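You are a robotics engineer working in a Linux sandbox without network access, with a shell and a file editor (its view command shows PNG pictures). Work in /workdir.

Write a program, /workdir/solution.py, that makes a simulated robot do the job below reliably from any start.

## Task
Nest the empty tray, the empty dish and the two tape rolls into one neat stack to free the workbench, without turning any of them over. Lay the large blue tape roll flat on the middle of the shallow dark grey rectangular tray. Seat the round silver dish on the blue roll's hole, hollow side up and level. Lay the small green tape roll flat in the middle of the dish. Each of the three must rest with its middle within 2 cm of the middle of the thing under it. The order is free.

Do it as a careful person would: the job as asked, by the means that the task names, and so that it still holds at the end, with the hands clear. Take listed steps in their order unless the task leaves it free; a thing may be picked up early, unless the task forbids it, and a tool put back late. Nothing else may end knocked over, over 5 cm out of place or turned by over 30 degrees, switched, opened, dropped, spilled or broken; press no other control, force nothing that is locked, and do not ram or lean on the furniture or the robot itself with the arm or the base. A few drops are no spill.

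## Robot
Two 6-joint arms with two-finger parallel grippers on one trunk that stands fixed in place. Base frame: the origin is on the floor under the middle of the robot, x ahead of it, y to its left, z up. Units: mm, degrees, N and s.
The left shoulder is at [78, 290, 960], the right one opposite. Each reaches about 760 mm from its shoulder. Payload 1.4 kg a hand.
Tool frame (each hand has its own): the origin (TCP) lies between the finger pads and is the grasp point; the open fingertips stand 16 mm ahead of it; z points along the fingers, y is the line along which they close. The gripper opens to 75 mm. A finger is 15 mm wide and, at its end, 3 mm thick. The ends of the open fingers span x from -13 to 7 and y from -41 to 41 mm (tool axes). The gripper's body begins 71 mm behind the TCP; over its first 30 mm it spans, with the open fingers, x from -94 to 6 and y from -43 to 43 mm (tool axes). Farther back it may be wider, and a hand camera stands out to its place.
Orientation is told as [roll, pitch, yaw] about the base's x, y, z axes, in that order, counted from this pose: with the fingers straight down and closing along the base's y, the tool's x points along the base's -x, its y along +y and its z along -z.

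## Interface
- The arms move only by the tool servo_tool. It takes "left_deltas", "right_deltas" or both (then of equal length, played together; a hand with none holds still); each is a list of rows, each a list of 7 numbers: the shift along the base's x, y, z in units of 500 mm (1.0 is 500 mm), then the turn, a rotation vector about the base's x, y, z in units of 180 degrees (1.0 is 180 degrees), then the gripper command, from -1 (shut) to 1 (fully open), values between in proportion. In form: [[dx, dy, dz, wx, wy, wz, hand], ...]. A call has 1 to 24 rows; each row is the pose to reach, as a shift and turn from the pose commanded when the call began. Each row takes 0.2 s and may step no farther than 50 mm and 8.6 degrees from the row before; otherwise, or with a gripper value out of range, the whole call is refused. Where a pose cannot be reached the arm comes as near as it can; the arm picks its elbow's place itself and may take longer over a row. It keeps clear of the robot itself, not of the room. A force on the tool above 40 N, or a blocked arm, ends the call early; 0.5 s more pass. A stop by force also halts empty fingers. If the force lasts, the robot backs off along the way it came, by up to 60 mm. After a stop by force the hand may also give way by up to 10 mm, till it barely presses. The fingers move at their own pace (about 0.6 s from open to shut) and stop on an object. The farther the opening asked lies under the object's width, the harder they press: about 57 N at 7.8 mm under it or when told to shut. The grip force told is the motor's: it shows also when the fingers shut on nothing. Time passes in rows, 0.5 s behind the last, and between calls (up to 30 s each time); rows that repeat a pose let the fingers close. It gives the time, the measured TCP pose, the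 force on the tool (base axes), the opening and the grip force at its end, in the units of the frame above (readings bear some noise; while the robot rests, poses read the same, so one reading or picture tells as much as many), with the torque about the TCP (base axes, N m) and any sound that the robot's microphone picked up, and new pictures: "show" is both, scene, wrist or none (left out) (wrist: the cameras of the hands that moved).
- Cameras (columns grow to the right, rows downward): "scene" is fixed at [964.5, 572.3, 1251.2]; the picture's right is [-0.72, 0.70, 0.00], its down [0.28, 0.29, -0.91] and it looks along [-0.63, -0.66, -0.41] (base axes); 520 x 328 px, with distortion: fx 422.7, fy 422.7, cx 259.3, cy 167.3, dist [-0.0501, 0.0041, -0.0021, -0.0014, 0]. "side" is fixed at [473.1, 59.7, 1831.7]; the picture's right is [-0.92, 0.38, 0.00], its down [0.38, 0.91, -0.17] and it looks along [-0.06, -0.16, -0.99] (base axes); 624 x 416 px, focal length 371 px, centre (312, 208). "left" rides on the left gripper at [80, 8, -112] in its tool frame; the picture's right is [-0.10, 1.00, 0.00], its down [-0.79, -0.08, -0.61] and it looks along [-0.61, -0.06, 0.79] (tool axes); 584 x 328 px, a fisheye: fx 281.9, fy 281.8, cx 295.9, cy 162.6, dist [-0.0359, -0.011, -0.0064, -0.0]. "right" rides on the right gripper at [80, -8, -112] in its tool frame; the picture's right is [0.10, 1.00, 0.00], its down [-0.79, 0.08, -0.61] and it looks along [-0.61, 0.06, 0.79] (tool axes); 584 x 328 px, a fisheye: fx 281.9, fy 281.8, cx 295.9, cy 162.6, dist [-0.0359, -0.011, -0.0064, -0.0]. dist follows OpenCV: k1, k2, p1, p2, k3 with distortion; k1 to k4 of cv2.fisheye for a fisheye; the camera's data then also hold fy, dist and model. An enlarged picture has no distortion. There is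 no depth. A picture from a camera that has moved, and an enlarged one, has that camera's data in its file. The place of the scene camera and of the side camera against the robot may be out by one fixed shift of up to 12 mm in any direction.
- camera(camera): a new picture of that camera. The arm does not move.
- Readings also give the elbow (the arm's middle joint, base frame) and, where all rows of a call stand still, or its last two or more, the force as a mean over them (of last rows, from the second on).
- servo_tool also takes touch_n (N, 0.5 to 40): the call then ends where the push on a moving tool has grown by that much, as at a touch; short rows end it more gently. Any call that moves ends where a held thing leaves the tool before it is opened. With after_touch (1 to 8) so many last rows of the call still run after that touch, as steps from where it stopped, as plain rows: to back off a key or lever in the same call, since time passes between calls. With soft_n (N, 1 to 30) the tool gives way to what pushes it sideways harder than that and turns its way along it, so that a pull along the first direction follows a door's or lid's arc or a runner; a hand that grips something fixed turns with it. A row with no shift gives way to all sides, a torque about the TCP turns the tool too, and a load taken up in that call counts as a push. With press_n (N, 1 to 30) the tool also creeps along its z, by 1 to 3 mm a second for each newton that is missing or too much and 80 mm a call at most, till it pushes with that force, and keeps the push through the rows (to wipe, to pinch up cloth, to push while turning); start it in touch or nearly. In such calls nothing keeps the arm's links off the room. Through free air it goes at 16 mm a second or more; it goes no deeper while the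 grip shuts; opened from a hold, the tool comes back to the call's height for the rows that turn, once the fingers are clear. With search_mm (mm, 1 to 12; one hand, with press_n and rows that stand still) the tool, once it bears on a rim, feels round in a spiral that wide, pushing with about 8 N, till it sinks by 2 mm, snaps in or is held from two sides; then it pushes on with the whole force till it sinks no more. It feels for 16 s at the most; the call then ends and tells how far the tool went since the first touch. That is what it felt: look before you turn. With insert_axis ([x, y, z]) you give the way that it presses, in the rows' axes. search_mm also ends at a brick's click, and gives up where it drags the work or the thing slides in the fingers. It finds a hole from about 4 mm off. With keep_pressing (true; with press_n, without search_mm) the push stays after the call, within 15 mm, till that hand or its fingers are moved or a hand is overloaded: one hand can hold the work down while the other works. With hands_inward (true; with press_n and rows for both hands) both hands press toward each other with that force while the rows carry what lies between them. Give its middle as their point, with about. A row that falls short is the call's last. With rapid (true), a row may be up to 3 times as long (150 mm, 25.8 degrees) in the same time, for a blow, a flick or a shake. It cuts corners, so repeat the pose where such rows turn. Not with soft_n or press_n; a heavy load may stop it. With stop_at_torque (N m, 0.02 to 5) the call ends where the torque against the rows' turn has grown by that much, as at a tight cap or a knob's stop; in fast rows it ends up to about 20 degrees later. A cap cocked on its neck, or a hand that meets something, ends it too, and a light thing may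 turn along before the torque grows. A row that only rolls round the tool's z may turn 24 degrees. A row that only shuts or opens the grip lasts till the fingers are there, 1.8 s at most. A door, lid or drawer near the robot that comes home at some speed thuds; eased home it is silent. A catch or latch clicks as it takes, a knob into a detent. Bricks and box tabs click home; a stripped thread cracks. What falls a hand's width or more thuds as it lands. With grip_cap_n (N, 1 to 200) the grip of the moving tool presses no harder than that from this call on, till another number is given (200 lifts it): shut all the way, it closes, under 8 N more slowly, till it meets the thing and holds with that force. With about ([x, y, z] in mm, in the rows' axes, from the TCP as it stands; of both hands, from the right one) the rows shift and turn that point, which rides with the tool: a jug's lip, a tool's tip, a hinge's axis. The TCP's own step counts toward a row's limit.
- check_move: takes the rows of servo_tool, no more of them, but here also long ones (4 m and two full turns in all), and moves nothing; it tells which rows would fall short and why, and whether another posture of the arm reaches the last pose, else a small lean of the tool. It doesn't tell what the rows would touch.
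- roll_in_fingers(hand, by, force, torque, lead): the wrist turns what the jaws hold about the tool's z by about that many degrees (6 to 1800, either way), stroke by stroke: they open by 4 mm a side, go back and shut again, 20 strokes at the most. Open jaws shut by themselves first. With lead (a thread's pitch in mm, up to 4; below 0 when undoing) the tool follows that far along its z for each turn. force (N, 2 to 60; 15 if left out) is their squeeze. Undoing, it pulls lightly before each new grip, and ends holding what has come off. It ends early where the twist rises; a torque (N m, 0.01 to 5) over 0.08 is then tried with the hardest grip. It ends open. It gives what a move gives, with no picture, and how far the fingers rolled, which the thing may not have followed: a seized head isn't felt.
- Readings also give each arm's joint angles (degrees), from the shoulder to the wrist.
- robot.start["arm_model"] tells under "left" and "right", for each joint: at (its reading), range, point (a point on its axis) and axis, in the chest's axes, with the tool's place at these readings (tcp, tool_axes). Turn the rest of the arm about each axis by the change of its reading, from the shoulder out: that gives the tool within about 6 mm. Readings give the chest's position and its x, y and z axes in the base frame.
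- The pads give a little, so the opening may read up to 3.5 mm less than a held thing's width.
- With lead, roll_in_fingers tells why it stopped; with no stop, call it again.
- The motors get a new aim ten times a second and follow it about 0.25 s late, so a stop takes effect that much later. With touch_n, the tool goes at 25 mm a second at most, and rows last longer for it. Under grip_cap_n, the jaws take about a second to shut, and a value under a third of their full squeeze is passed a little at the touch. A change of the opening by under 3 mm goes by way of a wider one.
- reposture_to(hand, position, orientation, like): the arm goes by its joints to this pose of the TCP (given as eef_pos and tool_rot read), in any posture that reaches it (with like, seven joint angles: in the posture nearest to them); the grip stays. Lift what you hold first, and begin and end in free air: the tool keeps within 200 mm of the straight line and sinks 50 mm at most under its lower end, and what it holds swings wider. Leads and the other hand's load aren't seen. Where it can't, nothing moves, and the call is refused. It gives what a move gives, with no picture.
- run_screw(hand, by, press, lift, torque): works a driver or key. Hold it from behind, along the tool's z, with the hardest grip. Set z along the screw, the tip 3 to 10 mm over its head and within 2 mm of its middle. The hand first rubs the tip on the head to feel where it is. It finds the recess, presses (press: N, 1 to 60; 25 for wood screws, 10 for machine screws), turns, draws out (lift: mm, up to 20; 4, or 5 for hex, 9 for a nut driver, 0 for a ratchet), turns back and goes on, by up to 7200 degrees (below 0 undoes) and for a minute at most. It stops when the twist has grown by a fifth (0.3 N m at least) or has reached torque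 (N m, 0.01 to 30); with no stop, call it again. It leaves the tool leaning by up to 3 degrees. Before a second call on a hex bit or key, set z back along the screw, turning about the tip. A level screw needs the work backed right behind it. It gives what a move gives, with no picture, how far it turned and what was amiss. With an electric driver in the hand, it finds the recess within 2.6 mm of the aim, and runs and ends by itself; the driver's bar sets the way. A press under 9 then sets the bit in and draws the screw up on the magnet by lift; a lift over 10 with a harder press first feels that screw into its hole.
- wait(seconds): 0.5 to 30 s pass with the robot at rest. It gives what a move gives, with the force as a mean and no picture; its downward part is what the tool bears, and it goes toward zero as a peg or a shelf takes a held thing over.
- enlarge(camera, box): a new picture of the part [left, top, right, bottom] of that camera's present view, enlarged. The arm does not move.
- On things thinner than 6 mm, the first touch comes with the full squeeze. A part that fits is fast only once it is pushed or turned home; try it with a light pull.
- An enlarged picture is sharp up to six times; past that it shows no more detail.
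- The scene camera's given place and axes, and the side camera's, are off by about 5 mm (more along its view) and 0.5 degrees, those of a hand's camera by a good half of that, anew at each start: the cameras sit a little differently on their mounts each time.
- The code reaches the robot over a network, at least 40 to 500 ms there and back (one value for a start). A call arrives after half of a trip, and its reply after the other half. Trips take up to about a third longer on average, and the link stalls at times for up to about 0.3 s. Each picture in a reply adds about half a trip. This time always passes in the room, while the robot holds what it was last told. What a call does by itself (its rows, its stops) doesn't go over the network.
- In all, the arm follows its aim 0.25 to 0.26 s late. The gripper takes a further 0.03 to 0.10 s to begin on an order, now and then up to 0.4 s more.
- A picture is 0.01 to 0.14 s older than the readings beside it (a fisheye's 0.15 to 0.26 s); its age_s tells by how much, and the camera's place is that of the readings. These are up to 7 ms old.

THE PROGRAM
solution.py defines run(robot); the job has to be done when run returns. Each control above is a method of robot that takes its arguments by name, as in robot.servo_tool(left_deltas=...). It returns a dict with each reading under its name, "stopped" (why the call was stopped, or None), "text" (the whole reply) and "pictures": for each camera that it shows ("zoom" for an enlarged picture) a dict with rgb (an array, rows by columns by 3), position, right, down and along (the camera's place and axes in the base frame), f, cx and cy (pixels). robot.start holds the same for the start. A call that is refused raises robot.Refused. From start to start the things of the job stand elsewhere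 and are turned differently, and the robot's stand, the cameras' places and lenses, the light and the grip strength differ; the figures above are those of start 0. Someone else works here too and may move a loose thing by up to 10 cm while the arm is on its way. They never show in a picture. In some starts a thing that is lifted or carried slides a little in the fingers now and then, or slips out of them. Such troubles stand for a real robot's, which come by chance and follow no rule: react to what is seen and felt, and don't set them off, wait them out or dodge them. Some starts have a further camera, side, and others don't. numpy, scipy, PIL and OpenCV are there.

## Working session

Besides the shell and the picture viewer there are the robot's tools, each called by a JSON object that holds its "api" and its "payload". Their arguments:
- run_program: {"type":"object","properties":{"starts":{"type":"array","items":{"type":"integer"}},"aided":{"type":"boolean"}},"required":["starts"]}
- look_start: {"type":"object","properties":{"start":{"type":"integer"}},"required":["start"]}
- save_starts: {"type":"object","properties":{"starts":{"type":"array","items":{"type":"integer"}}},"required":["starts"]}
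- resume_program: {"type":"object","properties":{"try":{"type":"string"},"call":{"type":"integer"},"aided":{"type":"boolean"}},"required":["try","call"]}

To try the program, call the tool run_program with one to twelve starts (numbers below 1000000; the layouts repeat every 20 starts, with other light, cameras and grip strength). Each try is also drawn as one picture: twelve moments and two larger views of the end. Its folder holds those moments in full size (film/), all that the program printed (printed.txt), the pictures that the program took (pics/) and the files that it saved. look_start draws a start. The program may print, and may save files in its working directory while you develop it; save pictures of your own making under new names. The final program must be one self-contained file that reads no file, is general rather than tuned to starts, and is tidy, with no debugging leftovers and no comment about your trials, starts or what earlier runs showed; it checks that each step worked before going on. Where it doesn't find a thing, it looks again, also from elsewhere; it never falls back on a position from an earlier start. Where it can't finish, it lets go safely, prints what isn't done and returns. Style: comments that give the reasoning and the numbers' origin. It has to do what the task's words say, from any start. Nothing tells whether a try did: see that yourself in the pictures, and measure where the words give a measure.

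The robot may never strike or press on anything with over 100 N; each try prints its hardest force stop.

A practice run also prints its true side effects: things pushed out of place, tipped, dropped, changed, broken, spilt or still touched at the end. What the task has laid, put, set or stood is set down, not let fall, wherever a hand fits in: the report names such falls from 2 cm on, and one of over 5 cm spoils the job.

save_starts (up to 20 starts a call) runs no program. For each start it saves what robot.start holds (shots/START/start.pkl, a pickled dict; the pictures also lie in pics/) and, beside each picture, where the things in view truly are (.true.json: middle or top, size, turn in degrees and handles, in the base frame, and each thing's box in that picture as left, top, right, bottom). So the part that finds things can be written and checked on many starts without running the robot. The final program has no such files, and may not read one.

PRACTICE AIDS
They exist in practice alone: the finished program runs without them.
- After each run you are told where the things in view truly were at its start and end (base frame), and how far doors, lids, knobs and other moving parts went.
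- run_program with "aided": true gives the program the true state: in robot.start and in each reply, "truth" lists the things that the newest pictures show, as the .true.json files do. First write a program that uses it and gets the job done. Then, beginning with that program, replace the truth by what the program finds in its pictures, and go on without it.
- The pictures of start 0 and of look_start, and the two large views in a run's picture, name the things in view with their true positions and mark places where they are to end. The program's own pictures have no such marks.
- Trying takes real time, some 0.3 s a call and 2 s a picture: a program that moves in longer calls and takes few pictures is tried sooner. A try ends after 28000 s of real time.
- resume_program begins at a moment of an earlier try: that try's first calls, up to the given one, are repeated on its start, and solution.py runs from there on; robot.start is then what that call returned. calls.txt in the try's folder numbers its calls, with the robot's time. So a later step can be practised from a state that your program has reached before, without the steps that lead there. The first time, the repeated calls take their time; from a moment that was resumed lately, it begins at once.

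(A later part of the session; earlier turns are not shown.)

```bash
cd /workdir && sed -n 520,1200p dev/main.py
```

```text
        return reply

    def follow(self, poses, step=45, free=True):
        """Goes through these poses. Only in free air does the miss at the end tell the trim."""
        aims = [self.aim]
        for pose in poses:
            aim = self.as_read(pose).moved(self.trim[:3], self.trim[3:])
            aims += between(aims[-1], self.within_reach(aim), step)
        self.send(aims[1:])
        if free:
            self.trim = np.r_[np.clip(self.aim.p - self.reading.p, -25, 25),
                              np.clip(turn_of(self.aim.R @ self.reading.R.T), -5, 5)]

    def settle(self, pose, tolerance):
        """Friction stops the joints some mm short, so the command is moved on by the miss."""
        for _ in range(4):
            if norm(self.tool.p - pose.p) <= tolerance:
                break
            self.follow([pose])
        if norm(self.tool.p - pose.p) > tolerance + 25:
            raise Setback(f"the {self.side} arm did not get where it was sent")

    def move(self, pose, tolerance=1.5, step=15):
        self.follow([pose], step)
        self.settle(pose, tolerance)

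    def set_opening(self, opening):
        self.opening = opening
        self.send([self.aim] * 4)

    def masked_view(self, tool, opening):
        view = View(self.picture, tool @ self.mount)
        for finger in HAND.fingers(opening):
            view.hide(tool @ np.r_[finger, finger[finger[:, 2] < -40] - 22 * UP], 4)
        view.hide(tool @ box((6, -60), (-64, 64), (-58, -100)), 4)
        return view

    def view(self):
        """A picture at rest. It is 0.26 s old at most, which the still row outlasts."""
        self.picture = self.send([self.aim], show="wrist")["pictures"][self.side]
        self.calibrate()
        return self.masked_view(self.tool, self.width)


# ---------------------------------------------------------------- planning

def grasp(thing, side, tilt):
    """The tool's pose in the thing's frame.

    The fingers lie flat on the gripped wall. Within that plane they may be tilted, which
    is what gives the arm its reach: about 480 mm upright, 680 mm at 50 degrees.
    """
    grip = thing.grip
    R = turn([0, -tilt, 0]) @ DOWN
    face = HAND.face @ R.T
    rise = -grip.depth - face[:, 2].min()
    middle = face[face[:, 2] + rise < 0, 0].mean()
    wall = Pose([0, side * grip.radius, thing.height], turn([-side * grip.lean, 0, 0]))
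    return wall @ Pose([-middle, 0, rise], R)


def drawn_out(tool, by):
    """The tool moved up within the plane of its fingers, so that they slide off a wall."""
    y = tool.R[:, 1]
    return tool.moved(by * unit(UP - (UP @ y) * y))


def spun(pose, heading):
    return pose @ Pose(R=turn(heading * UP))


def without_spin(pose):
    return Pose(pose.p, turn(swing(UP, pose.R[:, 2])))


@dataclass
class Plan:
    cost: float
    arm: Arm
    grasp: Pose
    heading: float


# ---------------------------------------------------------------- the job

FIXED = (20, 20, 3, 0.5, 0.5, 10)  # doubt (x, y, z, turns) of a fixed camera's guess,
FRESH = (20, 20, 12, 4, 4, 10)  # of a hand camera's after a long way,
CLOSE = (4, 4, 3, 1.5, 1.5, 2)  # and after a short one


class Job:
    def __init__(self, robot):
        self.robot = robot
        self.arms = [Arm(robot, "left"), Arm(robot, "right")]
        self.fixed = [name for name in ("side", "scene") if name in robot.start["pictures"]]
        self.where = {}  # poses of the things that lie somewhere and have been found
        self.flat = set()  # those known to lie level, on the bench or on their seat
        self.last = {}  # where lost things were seen last

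    # ---- finding

    def scan(self, pictures):
        """Rough places from the fixed cameras, for the things that are missing."""
        views = [View(picture) for picture in pictures]
        for thing in STACK:
            if thing in self.where or any(arm.held is thing for arm in self.arms):
                continue
            # Only the rolls have their colours; glare may take much of their outline.
            least = 0.15 if isinstance(thing, Roll) else 0.5
            fits = [(fit.merit + 0.3 * abs(view.camera.R[2, 2]), fit) for view in views
                    if (fit := view.find(thing, Pose([500, 0, BENCH]), 550, FIXED))
                    and fit.support > least and fit.seen > 0.6 and self.reachable(fit.pose.p)]
            if fits:  # a view from above is the truer one
                self.lay(thing, max(fits, key=lambda f: f[0])[1].pose, BENCH)

    def reachable(self, point):
        return point[0] > 200 and min(norm((point - arm.base)[:2]) for arm in self.arms) < 790

    def lay(self, thing, pose, z):
        R = turn(swing(pose.R[:, 2], UP)) @ pose.R if thing is TRAY else np.eye(3)
        self.where[thing] = Pose([*pose.p[:2], z], R)
        self.flat.add(thing)

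    def lose(self, thing):
        self.last[thing] = self.where.pop(thing)
        self.flat.discard(thing)

    def find_missing(self):
        """Looks where a thing was last, then with the fixed cameras, then over the whole bench."""
        for thing in STACK:
            if thing not in self.where and thing in self.last:
                self.survey(self.last.pop(thing).p, 200)
        if len(self.where) < len(STACK):
            for arm in self.arms:
                self.park(arm)
            self.scan([self.robot.camera(camera=name)["pictures"][name] for name in self.fixed])
        for y, x in itertools.product((300, 80, -80, -300), (420, 620)):
            if len(self.where) < len(STACK):
                self.survey(np.array([x, y, BENCH]), 250)
        if len(self.where) < len(STACK):
            raise Setback("not found: " + ", ".join(t.name for t in STACK if t not in self.where))

    def survey(self, point, within):
        """Looks round point for the missing things, from well above and short of it."""
        point = np.array([*point[:2], BENCH])
        arm = self.nearest_arm(point)
        out = arm.outward(point)
        R = turn(np.degrees(np.arctan2(out[1], out[0])) * UP) @ turn([0, -10, 0]) @ DOWN
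        back = np.clip(norm((point - arm.base)[:2]) - 280, 0, 70)
        self.travel(arm, arm.within_reach(Pose(point - back * out + 190 * UP, R)), 75)
        view = arm.view()
        for thing in STACK:
            if thing not in self.where:
                fit = self.locate(view, thing, Pose(point), within, FRESH)
                if fit and self.reachable(fit.pose.p):
                    self.where[thing] = fit.pose
                    self.judge(thing)

    def nearest_arm(self, point):
        """An arm that is out already is preferred to fetching the other."""
        return min(self.arms, key=lambda arm: norm(point - arm.base) + 130 * arm.parked)

    def locate(self, view, thing, guess, within, doubt):
        """The thing's pose in a hand camera's view, or None."""
        fits = [view.fit(thing, guess, doubt)]
        if not (fits[0] and fits[0].support > 0.8 and doubt is CLOSE):
            fits.append(view.find(thing, guess, within, np.maximum(doubt, (20, 20, 0, 0, 0, 10))))
        if thing not in self.flat and thing is not TRAY and not any(f and f.merit > 0.8 for f in fits):
            # It may lean on something.
            for lean, axis in itertools.product((12, 26), Round.out[::9]):
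                leaning = Pose(guess.p + 0.5 * lean * UP, turn(lean * axis))
                fits.append(view.find(thing, leaning, within, (20, 20, 15, 8, 8, 10)))
        best = max((f for f in fits if f), key=lambda f: f.merit, default=None)
        enough = 0.15 if best is fits[0] and doubt is CLOSE else 0.45
        return best if best and best.support > 0.6 and best.seen > enough else None

    def overlap(self, a, b):
        if a is TRAY:
            a, b = b, a
        x, y, _ = self.where[b].inv() @ self.where[a].p
        return b.outside(x, y) < a.radius - 2

    def pile(self, thing):
        """The thing and all that lie over or under it."""
        return [t for t in STACK if t in self.where and (t is thing or self.overlap(t, thing))]

    def look_at_load(self, arm, view):
        """Measures how the held thing sits in the fingers, as it may slide at any time."""
        thing, guess = arm.held, arm.tool @ arm.grip
        fit = view.fit(thing, guess, (4, 4, 4, 4, 4, 1))
        if not (fit and fit.support > 0.8):  # it can only shift and swing between the pads
            fits = [view.fit(thing, arm.tool @ Pose([x, 0, 8 + z], turn([0, a, 0])) @ Pose(-8 * UP) @ arm.grip,
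                             (6, 6, 6, 6, 6, 1))
                    for x, z, a in itertools.product((-7, 0, 7), (0, 7), (-24, -16, -8, 0, 8, 16, 24))]
            fit = max((f for f in fits if f), key=lambda f: f.merit, default=None)
        if fit and fit.support > 0.55:
            arm.grip = arm.tool.inv() @ fit.pose
        else:
            raise Setback(f"the {thing.name} is not seen in the fingers")
        view.hide(fit.pose @ thing.corners())

    def look(self, arm, target, doubt):
        """Measures target and its pile with the hand camera; returns the fits by thing.

        A thing known to lie level at a known height shows how far the arm's readings are off.
        """
        view = arm.view()
        if arm.held:
            self.look_at_load(arm, view)
        pile = sorted(self.pile(target), key=lambda t: (t is TRAY, -self.where[t].p[2]))
        view.sunk = set(pile[:-1])
        fits, shift = {}, np.zeros(3)
        for thing in pile:  # from the top down, as the upper ones hide the lower
            fit = self.locate(view, thing, self.where[thing].moved(shift), 30 if fits else 130, doubt)
            if fit:
                fits[thing], shift = fit, fit.pose.p - self.where[thing].p
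            view.hide((fit.pose if fit else self.where[thing].moved(shift)) @ thing.corners())
        fix = Pose()
        anchors = [t for t in fits if t in self.flat]
        if anchors:
            anchor = min(anchors, key=lambda t: np.trace(fits[t].spread[2:5, 2:5]))
            seen, known = fits[anchor].pose, self.where[anchor]
            R = turn(swing(seen.R[:, 2], UP))
            if anchor is TRAY:  # its heading shows the hand's, unless someone has turned it
                twist = (turn_of(known.R @ (R @ seen.R).T)[2] + 90) % 180 - 90
                if abs(twist + arm.error[5]) < 8 and norm(seen.p - known.p) < 40:
                    R = turn(twist * UP) @ R
            fix = Pose([*seen.p[:2], known.p[2]], R) @ Pose(-seen.p)
            tool = fix @ arm.tool
            arm.error = np.r_[tool.p - arm.reading.p, turn_of(tool.R @ arm.reading.R.T)]
        for thing in pile:
            if thing in fits:
                fits[thing].pose = pose = fix @ fits[thing].pose
            else:
                pose = self.where[thing].moved(shift * [1, 1, 0])
            if thing in self.flat:
                self.lay(thing, pose, self.where[thing].p[2])
            else:
                self.where[thing] = without_spin(pose)
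        return fits

    def judge(self, thing):
        """Decides from its measured pose whether a thing lies level, and on what."""
        pose = self.where[thing]
        self.flat.discard(thing)
        below = [t for t in self.pile(thing) if t is not thing and self.where[t].p[2] < pose.p[2] + 5]
        if thing is TRAY or not below and pose.tilt < 10:
            self.lay(thing, pose, BENCH)
            return
        self.where[thing] = without_spin(pose)
        # A roll caught on the tray's rim leans by 7 degrees and its middle is 6 mm too high.
        for z in [self.where[t].p[2] + t.seat for t in below if t in self.flat] + [BENCH]:
            if pose.tilt < 4.5 and abs(pose.p[2] - z) < 4.5:
                self.lay(thing, pose, z)
                return

    def seat(self, thing):
        """Where the middle of thing's foot belongs."""
        return self.where[UNDER[thing]].p + UNDER[thing].seat * UP

    def seated(self, thing):
        """20 mm off the middle are allowed; 4 of them are kept for the measurement."""
        if not {thing, UNDER[thing]} <= self.flat:
            return False
        off = self.where[thing].p - self.seat(thing)
        return norm(off[:2]) < 16 and abs(off[2]) < 1

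    def inspect(self, arm, thing):
        """Measures the pile that thing is part of with the empty hand."""
        point = self.where[thing].p
        out = arm.outward(point)
        tilt = np.interp(norm((point - arm.base)[:2]), (450, 700), (5, 35))
        R = turn(np.degrees(np.arctan2(out[1], out[0])) * UP) @ turn([0, -tilt, 0]) @ DOWN
        pile = self.pile(thing)
        self.travel(arm, self.vantage(arm, Pose(point + 40 * UP, R), pile, 75), 75)
        fits = self.look(arm, thing, FRESH)
        for t in sorted(fits, key=lambda t: (t is not TRAY, fits[t].pose.p[2])):
            self.where[t] = fits[t].pose
            self.judge(t)
        if thing not in fits:
            self.lose(thing)
            raise Setback(f"the {thing.name} is not where it was")

    # ---- choosing poses

    def gap(self, points, but):
        return min((t.gap(*(pose.inv() @ points).T).min() for t, pose in self.where.items()
                    if t is not but), default=100)

    def pose_cost(self, arm, thing, at, tool, opening):
        """How awkward it is to hold thing, lying at at, with this tool pose; inf if it can't be."""
        strain = max(arm.strain(tool), arm.strain(drawn_out(tool, 28)))
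        if strain > 1:
            return np.inf
        points = tool @ HAND.points(opening)
        gap = self.gap(points, thing)
        # Tall things may stand behind the work, so the hand's body keeps to the near side.
        behind = (tool @ HAND.body)[:, 0].max() - at.p[0] - 60
        if gap < 0 or points[:, 2].min() < BENCH + 1 or behind > 60:
            return np.inf
        return 2 * strain ** 2 + 3 * strain ** 8 + 3 * ramp(gap, 12, 0) ** 2 + 2 * ramp(behind, 0, 60) ** 2

    def best_heading(self, arm, thing, at, hold, opening, near=None):
        """(cost, heading) of the best way round to have thing at at, held with the grasp hold."""
        options = []
        for heading in range(-176, 180, 8):
            cost = self.pose_cost(arm, thing, at, spun(at, heading) @ hold, opening)
            options.append((cost + 0.3 * (abs(heading - (near or 0)) / 120) ** 2, heading))
        return min(options)

    def plan(self, thing, start, goal, arms):
        """The best arm and grasp to take thing from start to goal, or None."""
        grip, plans = thing.grip, []
        sides = (-1, 1) if grip.radius else (1,)
        opening = grip.opening if len(self.pile(thing)) == 1 else grip.release
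        for arm, side, tilt in itertools.product(arms, sides, (*range(-30, 31, 10), *range(34, 55, 4))):
            hold = grasp(thing, side, tilt)
            cost, heading = self.best_heading(arm, thing, start, hold, opening)
            if cost < np.inf:
                cost += self.best_heading(arm, thing, goal, hold, grip.release, heading)[0]
            if cost < np.inf:  # the camera looks down best with the hand nearly upright
                plans.append(Plan(cost + ((tilt - 10) / 30) ** 2, arm, hold, heading))
        return min(plans, key=lambda p: p.cost, default=None)

    def free_spots(self, thing, near):
        """Places on the bench, in the strip where the things lie, with room round them."""
        xs = [pose.p[0] for pose in self.where.values()]
        spots = [np.array([x, y, BENCH]) for x in np.arange(min(xs) + 40, max(xs) + 1, 25)
                 for y in range(-250, 251, 25)]
        spots = [s for s in spots if all(
            t is thing or t.outside(*(pose.inv() @ s)[:2]) > thing.radius + 25
            for t, pose in self.where.items())]
        return [Pose(s) for s in sorted(spots, key=lambda s: norm((s - near)[:2]))]

    def lift_needed(self, arm, tool, opening, margin):
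        """How much higher the hand and its load must be to pass margin over everything."""
        points = HAND.points(opening)
        if arm.held:
            load = arm.held.corners()[::3]
            points = np.r_[points, arm.grip @ load, arm.grip @ (load * [0.4, 0.4, 1])]
        points = tool @ points
        floor = np.full(len(points), BENCH + 8)  # leads lie on the bench
        for thing, pose in self.where.items():
            over = thing.outside(*(pose.inv() @ np.c_[points[:, :2], floor]).T[:2]) < 20
            floor[over] = np.maximum(floor[over], (pose @ thing.corners())[:, 2].max())
        return (floor + margin - points[:, 2]).max()

    def vantage(self, arm, tool, things, opening):
        """A clear pose near tool, turned the same way, from which the camera sees the things."""
        view = arm.masked_view(Pose(), opening)
        if arm.held:
            view.hide(arm.grip @ arm.held.corners())
        room = ramp(cv2.distanceTransform(view.free.astype(np.uint8), cv2.DIST_L2, 3), 0, 25)
        eye = tool @ arm.mount.p + 60 * UP
        outlines = [self.where[t] @ np.concatenate([e[0] for e in t.edges(self.where[t].inv() @ eye)])
                    for t in things]
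        out = arm.outward(tool.p)
        options = []
        for back, aside in itertools.product(range(-20, 141, 20), range(-80, 81, 20)):
            low = tool.moved(aside * np.cross(UP, out) - back * out)
            least = self.lift_needed(arm, low, opening, 16 if arm.held else 30)
            for more in (0,) if arm.held else (0, 20, 45):  # a load is kept low
                pose = low.moved((max(least, 0) + more) * UP)
                share = np.mean([np.sqrt(sample(room, view.project(pose.inv() @ o)[None])).mean()
                                 for o in outlines])
                options.append((share - norm(pose.p - tool.p) / 500
                                - 5 * max(0, arm.strain(pose) - 0.92), pose))
        return max(options, key=lambda o: o[0])[1]

    # ---- acting

    def travel(self, arm, goal, opening):
        """Takes the hand to goal over everything on the way, with the other arm out of it."""
        for other in self.arms:
            if other is not arm:
                self.park(other)
        arm.parked = False
        self.fly(arm, goal, opening)
        arm.settle(arm.within_reach(goal), 6)

    def fly(self, arm, goal, opening):
        if not arm.held:
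            arm.opening = opening
        path = [arm.tool] + [arm.within_reach(pose) for pose in between(arm.tool, goal, 25)]
        margin = 16 if arm.held else 35
        need = [pose.p[2] + self.lift_needed(arm, pose, opening, margin) for pose in path]
        raised = [pose.moved(max(0, max(need[max(i - 1, 0):i + 2]) - pose.p[2]) * UP)
                  for i, pose in enumerate(path)]
        arm.follow(raised + [goal], 30 if arm.held else 45)

    def park(self, arm):
        """Beside its own shoulder, clear of the other arm and of the bench."""
        if not arm.parked:
            sign = np.sign(arm.base[1])
            self.fly(arm, Pose(arm.base + [190, sign * 130, 20], turn(sign * 20 * UP) @ DOWN), 75)
            arm.parked = True

    def pick(self, thing, plan):
        arm, grip, planned = plan.arm, thing.grip, self.where[thing].p
        opening = grip.opening if len(self.pile(thing)) == 1 else grip.release

        def target():
            return spun(self.where[thing], plan.heading) @ plan.grasp

        def look(doubt, within):
            before = self.where[thing].p
            if thing not in self.look(arm, thing, doubt):
                self.lose(thing)
                raise Setback(f"the {thing.name} is not where it was")
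            if norm(self.where[thing].p - before) > within:
                raise Setback(f"the {thing.name} lies elsewhere than planned")

        self.travel(arm, self.vantage(arm, target(), self.pile(thing), opening), opening)
        look(FRESH, 25)
        # The readings' error changes on the way down, so the aim is checked with the fingertips
        # just over the thing and again round it.
        for by in (grip.depth + 10, 0):
            for _ in range(3):
                arm.move(drawn_out(target(), by), 2, 15 if by else 10)
                look(CLOSE, 12)
                if norm(arm.tool.p - drawn_out(target(), by).p) < 3.5:
                    break
        arm.set_opening(0)
        arm.held, arm.grip = thing, arm.tool.inv() @ spun(self.where.pop(thing), plan.heading)
        self.flat.discard(thing)
        self.check_width(arm)
        arm.move(arm.within_reach(arm.tool.moved(24 * UP)), 4, 10)
        self.look_at_load(arm, arm.view())

    def check_width(self, arm):
        """The pads give by up to 3.5 mm, and a flat finger bridges a hollow wall by as much."""
        if not -6 < arm.width - arm.held.grip.width < 9:
            raise Setback(f"the fingers do not hold the {arm.held.name}")

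    def placing_pose(self, arm, plan, heading, point):
        """The tool pose that has the load level with its foot at point, as it sits in the
        fingers now. At the end of the reach the load leans a little instead."""
        R = turn(heading * UP) @ plan.grasp.R
        R = turn(swing(R @ arm.grip.R[:, 2], UP)) @ R
        options = []
        for lean in range(6):
            leaned = turn(lean * np.cross(arm.outward(point), UP)) @ R
            tool = Pose(point - leaned @ arm.grip.p, leaned)
            options.append((max(arm.strain(arm.as_read(tool)), 0.95), lean, tool))
        return min(options)[2]

    def place(self, thing, plan):
        arm, under = plan.arm, UNDER[thing]
        hover = under.height - under.seat + 8
        for _ in range(4):
            cost, heading = self.best_heading(arm, thing, Pose(self.seat(thing)), plan.grasp,
                                              thing.grip.release, plan.heading)
            if cost == np.inf:
                raise Setback(f"this grip does not reach the {under.name}")

            def target(height):
                return self.placing_pose(arm, plan, heading, self.seat(thing) + height * UP)

            def look(doubt, within):
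                before = self.seat(thing)
                seen = under in self.look(arm, under, doubt)
                return seen, norm(self.seat(thing) - before) < within

            def miss():
                return arm.tool @ arm.grip.p - self.seat(thing)

            self.travel(arm, self.vantage(arm, target(0), [under], arm.width), arm.width)
            seen, still = look(FRESH, 25)
            if not seen:
                for t in self.pile(under):
                    self.lose(t)
                raise Setback(f"the {under.name} is not where it was")
            for _ in range(4):
                if not (seen and still):
                    break
                arm.move(target(hover))
                seen, still = look(CLOSE, 12)
                if norm(miss()[:2]) < (2 if under is TRAY else 3.5):
                    break
            if not (seen and still):
                continue
            # Sent 3 mm too far, the soft arm presses with under 2 N.
            arm.follow([target(-3)], 6, free=False)
            look(CLOSE, 12)
            if miss()[2] < 3.5:
                self.let_go(arm)
                return
            arm.move(arm.within_reach(arm.tool.moved(hover * UP)), 4, 10)
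        raise Setback(f"the {thing.name} would not go down on the {under.name}")

    def let_go(self, arm):
        thing = arm.held
        self.where[thing] = without_spin(arm.tool @ arm.grip)
        arm.held = None
        arm.set_opening(thing.grip.release)
        arm.follow([drawn_out(arm.tool, thing.grip.depth + 16)], 8)

    def set_down(self, arm, plan, spots):
        """Puts the load on the bench, at the first of these spots that the grip reaches."""
        thing = arm.held
        for spot in spots:
            cost, heading = self.best_heading(arm, thing, spot, plan.grasp, thing.grip.release, plan.heading)
            if cost < np.inf:
                self.travel(arm, self.placing_pose(arm, plan, heading, spot.p + 25 * UP), arm.width)
                break
        # The bench is not measured here, so the hand sinks until its reading stops following.
        for _ in range(14):
            before = arm.reading.p[2]
            arm.send(between(arm.aim, arm.aim.moved(-8 * UP), 5))
            if before - arm.reading.p[2] < 1.5 and arm.reading.p[2] + arm.trim[2] - arm.aim.p[2] > 14:
                break
        arm.follow([arm.tool], free=False)
        self.let_go(arm)
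        self.judge(thing)

    def shift(self, thing, plan, spot=None):
        """Takes thing to its seat, or to spot on the bench. The hand ends empty in any case."""
        arm = plan.arm
        try:
            self.pick(thing, plan)
            if spot:
                self.set_down(arm, plan, [spot])
            else:
                self.place(thing, plan)
        except Setback:
            self.recover(arm, plan)
            raise
        self.inspect(arm, thing)

    def recover(self, arm, plan):
        """Sets down what the hand still holds, or notes where it was lost, and rises."""
        if arm.held:
            thing = arm.held
            try:
                self.check_width(arm)
                self.look_at_load(arm, arm.view())
                self.set_down(arm, plan, self.free_spots(thing, arm.tool @ arm.grip.p))
            except Setback:
                if arm.held:
                    self.let_go(arm)
                self.lose(thing)
        else:
            arm.follow([drawn_out(arm.tool, 30)], 10)

    def step(self, thing):
        """Brings thing nearer to being seated."""
        goal = Pose(self.seat(thing))
        later = STACK[STACK.index(thing) + 1:]
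        cover = [t for t in later if self.overlap(t, UNDER[thing]) or self.overlap(t, thing)
                 and self.where[t].p[2] > self.where[thing].p[2]]
        if cover:
            thing = max(cover, key=lambda t: self.where[t].p[2])
        elif plan := self.plan(thing, self.where[thing], goal, self.arms):
            self.shift(thing, plan)
            return
        # It is in the way, or no one grip reaches both ends: it goes where both arms reach.
        options = []
        for spot in self.free_spots(thing, np.array([500, 0, BENCH]))[:18:3]:
            first = self.plan(thing, self.where[thing], spot, self.arms)
            second = first if cover else self.plan(thing, spot, goal, self.arms)
            if first and second:
                options.append((first.cost + second.cost, first, spot))
        if not options:
            raise Setback(f"no grip takes the {thing.name} where it has to go")
        self.shift(thing, *min(options, key=lambda o: o[0])[1:])

    def undone(self):
        return [thing for thing in UNDER if not self.seated(thing)]

    def run(self):
        self.scan([self.robot.start["pictures"][name] for name in self.fixed])
        for _ in range(16):
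            try:
                self.find_missing()
                if not self.undone():
                    break
                self.step(self.undone()[0])
            except Setback as setback:
                print(f"Looking again: {setback}")
        for arm in self.arms:
            self.park(arm)
        for thing in self.undone():
            print(f"Not done: the {thing.name} is not seated on the {UNDER[thing].name}.")
        if not self.undone():
            print("The stack is complete.")


def run(robot):
    Job(robot).run()
```

```bash
cd /workdir && cat solution.py dev/hook.py dev/rec.py dev/ov.py dev/t6.py; ls runs dev
```

```text
import sys; sys.path.insert(0,'/workdir/dev')
from hook import run
# development wrapper: diagnostics around main.py
import sys, time, traceback
import numpy as np, cv2
import main as M
from rec import Rec
N={M.TRAY:'antistatic tray',M.BLUE:'masking tape',M.DISH:'screw dish',M.GREEN:'insulating tape'}
def f(v): return '['+' '.join('%.1f'%x for x in np.ravel(v))+']'
def run(robot):
    R=Rec(robot); out=open('diag.txt','w')
    def P(*a): print(len(R.log)-1,*a,file=out,flush=True)
    def truth(t):
        for x in R.log[-1][2].get('truth',[]):
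            if x['name']==N[t]: return 'T%s z%d t%s'%(f(x['centre'][:2]),x['foot_top_z'][0],x.get('tilt'))
        return ''
    def draw(arm,items):
        v=M.View(arm.picture,arm.tool@arm.mount); im=arm.picture['rgb'][:,:,::-1].copy()
        for t,p in items:
            for e in t.edges(p.inv()@v.camera.p):
                for u in v.project(p@e[0]): cv2.circle(im,tuple((u*8).round().astype(int)),6,(0,0,255),-1,cv2.LINE_AA,3)
        cv2.imwrite('o%03d.png'%(len(R.log)-1),im)
    def wrap(cls,name,after=None,before=None):
        g=getattr(cls,name); g=getattr(g,'orig',g)
        def w(s,*a,**k):
            if before: before(s,*a,**k)
            r=g(s,*a,**k)
            if after: after(s,r,*a,**k)
            return r
        w.orig=g; setattr(cls,name,w)
    def look(s,fits,arm,target,doubt):
        P(' look',arm.side[0],'F' if doubt is M.FRESH else 'C','err',f(arm.error),'|',' | '.join('%s %s t%.1f s%.2f v%.2f %s'%(t.name[:4],f(x.pose.p),x.pose.tilt,x.support,x.seen,truth(t)) for t,x in fits.items()),
          ('| HELD %s t%.1f %s'%(f(arm.tool@arm.grip.p),(arm.tool@arm.grip).tilt,truth(arm.held))) if arm.held else '')
        draw(arm,[(t,x.pose) for t,x in fits.items()]+([(arm.held,arm.tool@arm.grip)] if arm.held else []))
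    wrap(M.Job,'look',look)
    def load(s,r,arm,view):
        x=arm.masked_view(arm.tool,arm.width).fit(arm.held,arm.tool@arm.grip,(1,)*6)
        P('  load',f(arm.grip.p),f(arm.grip.R[:,2]*57.3),'w',arm.width,'s%.2f v%.2f'%(x.support,x.seen) if x else ''); draw(arm,[(arm.held,arm.tool@arm.grip)])
    wrap(M.Job,'look_at_load',load)
    wrap(M.Arm,'view',lambda s,r:draw(s,[]))
    wrap(M.Job,'scan',lambda s,r,*a:P('scan',{t.name[:4]:f(p.p) for t,p in s.where.items()}))
    wrap(M.Job,'survey',lambda s,r,*a:P('survey',a,{t.name[:4]:f(p.p)+'t%.0f'%p.tilt for t,p in s.where.items()}))
    wrap(M.Job,'shift',before=lambda s,t,p,spot=None:P('SHIFT',t.name,p.arm.side,'cost %.1f'%p.cost,'lean',f(M.angles(p.grasp.R)),'at',f(p.grasp.p),'head',p.heading,spot and f(spot.p)))
    wrap(M.Job,'let_go',before=lambda s,arm:P(' let go',f(M.angles(arm.tool.R)),'strain %.2f'%arm.strain(arm.reading),'trim',f(arm.trim[:3]),'F',R.log[-1][2].get(arm.side+'_wrist_force')))
    def sb(s,*a): Exception.__init__(s,*a); P('SETBACK',*a)
    M.Setback.__init__=sb
    t0=time.process_time()
    try: M.run(R)
    except Exception: traceback.print_exc(file=out); raise
    finally: P('cpu %.0f'%(time.process_time()-t0)); R.save()
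# development only: records every reply
import pickle, time
class Rec:
    def __init__(s, robot):
        s._r=robot; s.start=robot.start; s.Refused=robot.Refused; s.log=[('start',{},robot.start)]
    def __getattr__(s,n):
        f=getattr(s._r,n)
        def g(**k):
            r=f(**k); s.log.append((n,k,r)); return r
        return g
    def save(s): pickle.dump(s.log,open('log.pkl','wb'))
import cv2,numpy as np,sys,glob
sel=set(map(int,sys.argv[2:])); ims=[]
for f in sorted(glob.glob(sys.argv[1]+'/o[0-9]*.png')):
    i=int(f[-7:-4])
    if sel and i not in sel: continue
    o=cv2.imread(f); o=o if sel and len(sel)<=6 else cv2.resize(o,(365,205),interpolation=cv2.INTER_AREA); cv2.putText(o,str(i),(2,14),0,0.5,(0,255,255),1); ims.append(o)
n=min(len(ims),3) if sel and len(sel)<=6 else 5
while len(ims)%n: ims.append(ims[0]*0)
cv2.imwrite('/workdir/dev/a.png',np.vstack([np.hstack(ims[r:r+n]) for r in range(0,len(ims),n)]))
import pickle,time,sys
from main import *
from hook import f
class Rb: pass
for i in map(int,sys.argv[1:]):
    r=Rb(); r.start=pickle.load(open(f'../shots/{i}/start.pkl','rb')); j=Job(r); j.scan([r.start['pictures'][n] for n in j.fixed]); t0=time.time(); line=''
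    for th in UNDER:
        p=j.plan(th,j.where[th],Pose(j.seat(th)),j.arms)
        line+=' | %s %s'%(th.name[:2],p and '%s c%.1f %s h%d>%d'%(p.arm.side[0],p.cost,angles(p.grasp.R)[:2].round(),p.heading,j.best_heading(p.arm,th,Pose(j.seat(th)),p.grasp,th.grip.release,p.heading)[1]))
        j.lay(th,Pose(j.seat(th)),j.seat(th)[2])
    print(i,line,round(time.time()-t0))
dev:
__pycache__
a.png
col.py
hook.py
kin.py
m_left0.png
m_left1.png
m_right0.png
m_right1.png
m_scene0.png
m_scene1.png
m_side0.png
m_side1.png
main.py
mont.py
mot.py
ov.py
p1.py
reach.py
rec.py
sheet.py
t1.py
t1.txt
t2.py
t3.py
t4.py
t5.py
t6.py
tab.py
wrapper.py
x1
x2

runs:
003_start1
004_start0
005_start0
```

{"api": "run_program", "payload": {"starts": [1], "aided": true}}

```text
start 1: the program ran to its end; ended at 916 s after 783 calls; force stops 0; side effects: none; picture: runs/006_start1/film.png
truly, at the start (base frame, mm): masking tape middle [564.0, -246.0, 792.0], turned -24.0 degrees; antistatic tray middle [530.0, -2.0, 788.0], turned -174.0 degrees; screw dish middle [418.0, 284.0, 794.0], turned -11.0 degrees; insulating tape middle [375.0, -156.0, 789.0], turned -130.0 degrees; six-pin plug middle [610.0, -490.0, 785.0], turned -90.0 degrees; spare eight-pin plug middle [608.0, -396.0, 785.0], turned -90.0 degrees; usb stick middle [605.0, -615.0, 784.0], turned -160.0 degrees; spare plug lead middle [641.0, -440.0, 784.0]; spare plug lead middle [646.0, -437.0, 782.0]; spare plug lead middle [648.0, -435.0, 782.0]
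truly, at the end (base frame, mm): masking tape middle [550.0, -147.0, 792.0], turned -37.0 degrees; antistatic tray middle [546.0, 4.0, 788.0], turned -175.0 degrees; screw dish middle [418.0, 284.0, 794.0], turned -11.0 degrees; insulating tape middle [362.0, -163.0, 789.0], turned -127.0 degrees; spare eight-pin plug middle [608.0, -396.0, 785.0], turned -90.0 degrees; wall plug middle [660.0, 420.0, 835.0], turned -90.0 degrees
truly, parts that move: spare plug latch turns from 0 (shut) to 14 (open) degrees: -0 at the start, -0 to -0 on the way, -0 at the end; six-pin plug latch turns from 0 (shut) to 14 (open) degrees: -0 at the start, -0 to -0 on the way, -0 at the end; power supply switch turns from -12 (shut) to 12 (open) degrees: -12 at the start, -12 to -12 on the way, -12 at the end
Looking again: the tray is not where it was
Looking again: the blue roll lies elsewhere than planned
Looking again: the tray is not where it was
Looking again: the tray is not where it was
Looking again: the blue roll lies elsewhere than planned
Looking again: the blue roll lies elsewhere than planned
Looking again: the blue roll lies elsewhere than planned
Looking again: the blue roll lies elsewhere than planned
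Looking again: the tray is not where it was
Looking again: the blue roll would not go down on the tray
Looking again: the blue roll would not go down on the tray
Looking again: the blue roll would not go down on the tray
Looking again: the blue roll would not go down on the tray
Looking again: the blue roll would not go down on the tray
Looking again: the blue roll would not go down on the tray
Looking again: the blue roll would not go down on the tray
Not done: the blue roll is not seated on the tray.
Not done: the dish is not seated on the blue roll.
Not done: the green roll is not seated on the dish.
```

```bash
cd /workdir && head -90 runs/006_start1/diag.txt | cut -c1-260; ls runs/006_start1 | head -30
```

```text
0 scan {'tray': '[538.3 -5.6 780.0]', 'blue': '[572.0 -248.7 780.0]', 'dish': '[427.2 278.2 780.0]', 'gree': '[384.5 -160.1 780.0]'}
0 SHIFT blue roll right cost 0.5 lean [0.0 -30.0 0.0] at [-5.0 47.0 21.4] head 0 None
4  look r F err [1.0 -2.4 -0.7 2.7 1.2 0.0] | blue [573.2 -246.1 780.0] t0.0 s0.99 v1.00 T[564.0 -246.0] z780 t0 
9  look r C err [0.9 -2.6 -1.9 3.0 1.0 0.0] | blue [569.8 -248.8 780.0] t0.0 s0.98 v0.88 T[564.0 -246.0] z780 t0 
13  look r C err [0.9 -2.7 -1.7 3.0 1.0 0.0] | blue [569.6 -249.4 780.0] t0.0 s0.98 v0.90 T[564.0 -246.0] z780 t0 
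16  look r C err [0.8 -2.6 -1.3 2.9 0.8 0.0] | blue [569.3 -250.0 780.0] t0.0 s0.96 v0.84 T[564.0 -246.0] z780 t0 
20   load [7.0 -47.6 18.2] [-28.6 1.4 -49.6] w 17.6 s0.98 v0.71
23   load [7.1 -47.4 18.0] [-28.7 1.3 -49.6] w 17.6 s0.95 v0.71
23  look r F err [0.8 -2.6 -1.3 2.9 0.8 0.0] |  | HELD [539.7 -7.1 813.5] t0.2 T[534.0 -12.0] z809 t2
23 SETBACK the tray is not where it was
24   load [7.1 -47.4 18.0] [-28.7 1.3 -49.6] w 17.6 s0.95 v0.71
30  let go [2.3 -31.3 -0.8] strain 0.00 trim [0.1 1.1 9.8] F [3.1, 3.9, -2.6]
38 survey (array([538.25480779,  -5.62745073, 780.        ]), 200) {'dish': '[427.2 278.2 780.0]t0', 'gree': '[384.5 -160.1 780.0]t0', 'blue': '[428.0 3.4 780.0]t0', 'tray': '[538.0 12.9 780.0]t0'}
38 SHIFT blue roll left cost 0.7 lean [0.0 -34.0 0.0] at [-5.4 -47.0 21.1] head 0 None
41  look l F err [1.1 -0.1 -2.5 0.1 0.9 -0.0] | blue [391.0 -60.8 780.0] t0.0 s0.99 v0.79 T[389.0 -58.0] z780 t0 | tray [498.2 -18.0 781.9] t0.5 s0.61 v0.57 T[530.0 -2.0] z780 t0 
41 SETBACK the blue roll lies elsewhere than planned
42 SHIFT blue roll right cost 0.2 lean [0.0 -20.0 0.0] at [-4.3 -47.0 21.7] head -40 None
45  look r F err [0.0 -0.4 -0.5 1.1 0.1 0.0] | blue [379.6 -51.3 780.0] t0.0 s0.97 v1.00 T[389.0 -58.0] z780 t0 | tray [519.6 15.8 776.3] t0.9 s1.00 v0.86 T[530.0 -2.0] z780 t0 
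48  look r C err [0.1 -0.4 -0.9 1.1 0.3 0.0] | blue [383.9 -51.7 780.0] t0.0 s0.96 v0.87 T[389.0 -58.0] z780 t0 
51  look r C err [0.3 -0.4 -0.3 1.2 0.4 0.0] | blue [384.7 -52.6 780.0] t0.0 s0.97 v0.88 T[389.0 -58.0] z780 t0 
57  look r C err [0.2 -0.4 -0.7 1.1 0.4 0.0] | blue [384.4 -52.1 780.0] t0.0 s0.99 v0.75 T[389.0 -58.0] z780 t0 
61   load [3.7 45.8 21.9] [-19.8 -0.3 -53.8] w 16.5 s1.00 v0.68
64   load [4.2 45.4 21.6] [-20.2 -0.1 -53.6] w 16.5 s0.98 v0.67
64  look r F err [0.2 -0.4 -0.7 1.1 0.4 0.0] |  | HELD [501.5 5.3 811.4] t0.6 T[505.0 3.0] z810 t0
64 SETBACK the tray is not where it was
65   load [4.2 45.4 21.5] [-20.2 -0.1 -53.6] w 16.5 s0.99 v0.67
76  let go [6.0 -23.3 -41.9] strain 0.00 trim [2.5 0.9 7.2] F [5.2, 5.8, -2.5]
81 survey (array([519.62680733,  15.75765559, 780.        ]), 200) {'dish': '[427.2 278.2 780.0]t0', 'gree': '[384.5 -160.1 780.0]t0', 'blue': '[445.7 10.3 780.0]t0', 'tray': '[550.6 15.8 780.0]t0'}
81 SHIFT blue roll left cost 0.8 lean [0.0 -34.0 0.0] at [-5.4 -47.0 21.1] head 0 None
85  look l F err [13.3 1.3 -8.1 -1.1 11.7 -0.0] | blue [453.5 1.3 780.0] t0.0 s0.99 v0.92 T[451.0 3.0] z776 t11 
89  look l C err [13.3 0.8 -10.1 -0.6 11.7 0.0] | blue [457.0 0.8 780.0] t0.0 s0.99 v0.91 T[451.0 3.0] z776 t11 
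95  look l C err [13.2 0.9 -9.2 -0.8 11.3 0.0] | blue [461.3 -0.4 780.0] t0.0 s0.95 v0.79 T[449.0 1.0] z776 t11 
97  look l C err [13.2 0.9 -9.6 -0.8 11.3 0.0] | blue [462.2 0.4 780.0] t0.0 s0.94 v0.79 T[449.0 1.0] z776 t11 
101   load [7.2 46.8 18.7] [-32.3 -0.5 -47.3] w 18.3 s0.92 v0.70
104   load [7.6 46.5 18.0] [-32.4 -0.5 -47.3] w 18.3 s0.96 v0.71
104  look l F err [13.2 0.9 -9.6 -0.8 11.3 0.0] |  | HELD [539.9 -0.4 814.2] t0.3 T[526.0 -1.0] z813 t11
104 SETBACK the tray is not where it was
105   load [7.6 46.5 18.1] [-32.4 -0.5 -47.2] w 18.3 s0.96 v0.71
110  let go [-1.0 -34.5 0.5] strain 0.00 trim [6.0 -2.8 12.4] F [-3.0, 2.0, -2.7]
115 survey (array([567.04263793,   5.93390326, 780.        ]), 200) {'dish': '[427.2 278.2 780.0]t0', 'gree': '[384.5 -160.1 780.0]t0', 'blue': '[425.6 -0.4 780.0]t0'}
118 scan {'dish': '[427.2 278.2 780.0]', 'gree': '[384.5 -160.1 780.0]', 'blue': '[425.6 -0.4 780.0]', 'tray': '[554.1 0.1 780.0]'}
118 SHIFT blue roll right cost 0.8 lean [0.0 -34.0 0.0] at [-5.4 47.0 21.1] head 0 None
122  look r F err [1.0 -1.2 -3.0 2.1 1.3 0.0] | blue [421.1 4.8 780.0] t0.0 s0.99 v1.00 T[415.0 0.0] z780 t0 
126  look r C err [1.0 -1.2 -4.0 2.0 1.3 0.0] | blue [427.8 -25.2 780.0] t0.0 s1.00 v0.95 T[422.0 -27.0] z780 t0 
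126 SETBACK the blue roll lies elsewhere than planned
127 SHIFT blue roll right cost 0.8 lean [0.0 -34.0 0.0] at [-5.4 47.0 21.1] head 0 None
130  look r F err [1.0 -1.3 -2.9 2.2 1.2 0.0] | blue [428.2 -22.9 780.0] t0.0 s0.98 v1.00 T[422.0 -27.0] z780 t0 
136  look r C err [0.9 -1.3 -3.6 2.1 1.2 0.0] | blue [429.9 -36.5 780.0] t0.0 s1.00 v0.93 T[425.0 -39.0] z780 t0 
136 SETBACK the blue roll lies elsewhere than planned
137 SHIFT blue roll right cost 0.8 lean [0.0 -34.0 0.0] at [-5.4 47.0 21.1] head 0 None
140  look r F err [1.0 -1.4 -3.0 2.2 1.3 0.0] | blue [431.9 -34.5 780.0] t0.0 s0.97 v1.00 T[425.0 -39.0] z780 t0 
143  look r C err [0.9 -1.4 -3.5 2.2 1.1 0.0] | blue [437.0 -66.7 780.0] t0.0 s0.99 v0.95 T[431.0 -68.0] z780 t0 
143 SETBACK the blue roll lies elsewhere than planned
144 SHIFT blue roll right cost 0.8 lean [0.0 -34.0 0.0] at [-5.4 47.0 21.1] head 0 None
147  look r F err [1.1 -1.4 -2.6 2.2 1.3 0.0] | blue [437.5 -63.6 780.0] t0.0 s0.96 v1.00 T[431.0 -68.0] z780 t0 
150  look r C err [0.9 -1.4 -3.2 2.2 1.1 0.0] | blue [441.0 -94.3 780.0] t0.0 s0.96 v0.95 T[435.0 -95.0] z780 t0 
150 SETBACK the blue roll lies elsewhere than planned
151 SHIFT blue roll right cost 0.8 lean [0.0 -34.0 0.0] at [-5.4 47.0 21.1] head 0 None
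154  look r F err [1.0 -1.4 -2.3 2.3 1.3 0.0] | blue [441.9 -91.7 780.0] t0.0 s0.98 v1.00 T[435.0 -95.0] z780 t0 
158  look r C err [1.0 -1.4 -2.8 2.3 1.2 0.0] | blue [443.3 -101.6 780.0] t0.0 s0.94 v0.93 T[437.0 -102.0] z780 t0 
160  look r C err [0.9 -1.5 -3.0 2.3 1.1 0.0] | blue [442.6 -101.9 780.0] t0.0 s0.97 v0.91 T[437.0 -102.0] z780 t0 | gree [381.6 -161.3 780.5] t0.2 s1.00 v0.57 T[373.0 -158.0] z780 t0 
163  look r C err [0.9 -1.5 -2.4 2.3 1.1 0.0] | blue [442.0 -102.1 780.0] t0.0 s0.92 v0.84 T[437.0 -102.0] z780 t0 
167   load [9.3 -47.0 19.8] [-32.3 0.1 -47.3] w 17.2 s0.81 v0.72
170   load [9.6 -46.9 19.3] [-32.4 0.3 -47.3] w 17.2 s0.94 v0.71
170  look r F err [3.8 0.8 -2.2 1.9 2.3 -3.3] | tray [555.5 7.6 780.0] t0.0 s1.00 v0.46 T[546.0 4.0] z780 t0 | HELD [555.5 1.1 815.5] t1.0 T[548.0 -2.0] z813 t1
176   load [9.5 -46.9 19.5] [-32.3 0.2 -47.3] w 17.2 s0.92 v0.71
176  look r C err [4.1 1.1 -3.1 1.7 2.6 -3.5] | tray [554.4 9.9 780.0] t0.0 s1.00 v0.50 T[546.0 4.0] z780 t0 | HELD [555.5 8.0 799.9] t0.3 T[548.0 2.0] z798 t1
182   load [9.4 -46.8 19.4] [-32.2 0.0 -47.4] w 17.2 s0.92 v0.71
182  look r C err [4.2 1.0 -3.5 1.7 2.7 -3.5] | tray [555.1 9.2 780.0] t0.0 s1.00 v0.49 T[546.0 4.0] z780 t0 | HELD [553.4 9.7 804.5] t0.4 T[546.0 4.0] z803 t0
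184   load [9.2 -46.8 19.5] [-32.1 0.0 -47.5] w 17.2 s0.89 v0.71
184  look r C err [4.1 0.9 -3.0 1.7 2.7 -3.3] | tray [555.4 7.8 780.0] t0.0 s1.00 v0.49 T[546.0 4.0] z780 t0 | HELD [559.8 12.7 796.5] t1.7 T[551.0 8.0] z794 t1
189   load [9.5 -47.0 19.6] [-32.4 0.2 -47.2] w 17.2 s0.91 v0.71
189  look r F err [4.1 0.9 -3.0 1.7 2.7 -3.3] |  | HELD [555.8 7.8 815.9] t0.2 T[547.0 4.0] z814 t0
189 SETBACK the tray is not where it was
190   load [9.5 -47.0 19.6] [-32.4 0.2 -47.3] w 17.2 s0.92 v0.71
198  let go [0.1 -35.3 0.3] strain 0.00 trim [1.5 0.6 9.6] F [2.8, 2.8, -3.0]
203 survey (array([555.36066231,   7.77734632, 780.        ]), 200) {'dish': '[427.2 278.2 780.0]t0', 'gree': '[381.6 -161.3 780.0]t0', 'blue': '[422.6 -1.5 780.0]t0', 'tray': '[550.2 11.7 780.0]t0'}
203 SHIFT blue roll right cost 0.8 lean [0.0 -34.0 0.0] at [-5.4 47.0 21.1] head 0 None
207  look r F err [2.9 0.6 -3.5 2.1 1.4 -3.3] | blue [421.4 -1.0 780.0] t0.0 s0.95 v1.00 T[419.0 -7.0] z780 t0 
211  look r C err [2.9 0.6 -3.9 2.1 1.4 -3.3] | blue [423.0 -3.7 780.0] t0.0 s0.96 v0.93 T[419.0 -7.0] z780 t0 
216  look r C err [2.9 0.6 -3.6 2.1 1.2 -3.3] | blue [422.3 -2.9 780.0] t0.0 s0.93 v0.86 T[419.0 -7.0] z780 t0 
220   load [9.1 -47.1 19.9] [-32.6 0.2 -47.1] w 17.4 s0.83 v0.72
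223   load [9.3 -46.5 19.0] [-32.3 -0.0 -47.3] w 17.4 s0.92 v0.70
223  look r F err [3.3 -0.1 -2.4 1.4 2.5 -2.1] | tray [556.2 8.4 780.0] t0.0 s1.00 v0.50 T[546.0 4.0] z780 t0 | HELD [521.2 14.5 812.2] t1.8 T[514.0 11.0] z808 t2
225   load [9.3 -46.9 19.2] [-32.4 0.2 -47.3] w 17.2 s0.92 v0.71
225  look r C err [3.3 -0.4 -2.7 1.6 2.5 -2.1] | tray [555.7 7.4 780.0] t0.0 s1.00 v0.47 T[546.0 4.0] z780 t0 | HELD [556.2 8.1 804.5] t0.1 T[548.0 5.0] z803 t0
227   load [9.3 -46.9 19.3] [-32.5 0.2 -47.2] w 17.2 s0.92 v0.71
227  look r C err [3.2 -0.5 -2.6 1.8 2.6 -1.9] | tray [555.0 6.8 780.0] t0.0 s1.00 v0.48 T[546.0 4.0] z780 t0 | HELD [564.3 13.7 795.7] t2.1 T[556.0 10.0] z792 t2
231   load [9.3 -46.8 19.3] [-32.5 0.1 -47.2] w 17.2 s0.91 v0.71
231  look r F err [3.4 -0.1 -3.4 1.6 2.7 -2.2] | tray [555.1 10.0 780.0] t0.0 s1.00 v0.50 T[546.0 4.0] z780 t0 | HELD [526.4 10.8 813.1] t0.5 T[519.0 5.0] z811 t1
calls.txt
diag.txt
film
film.png
log.pkl
o004.png
o009.png
o013.png
o016.png
o020.png
o023.png
o024.png
o038.png
o041.png
o045.png
o048.png
o051.png
o057.png
o061.png
o064.png
o065.png
o081.png
o085.png
o089.png
o095.png
o097.png
o101.png
o104.png
o105.png
o115.png
```

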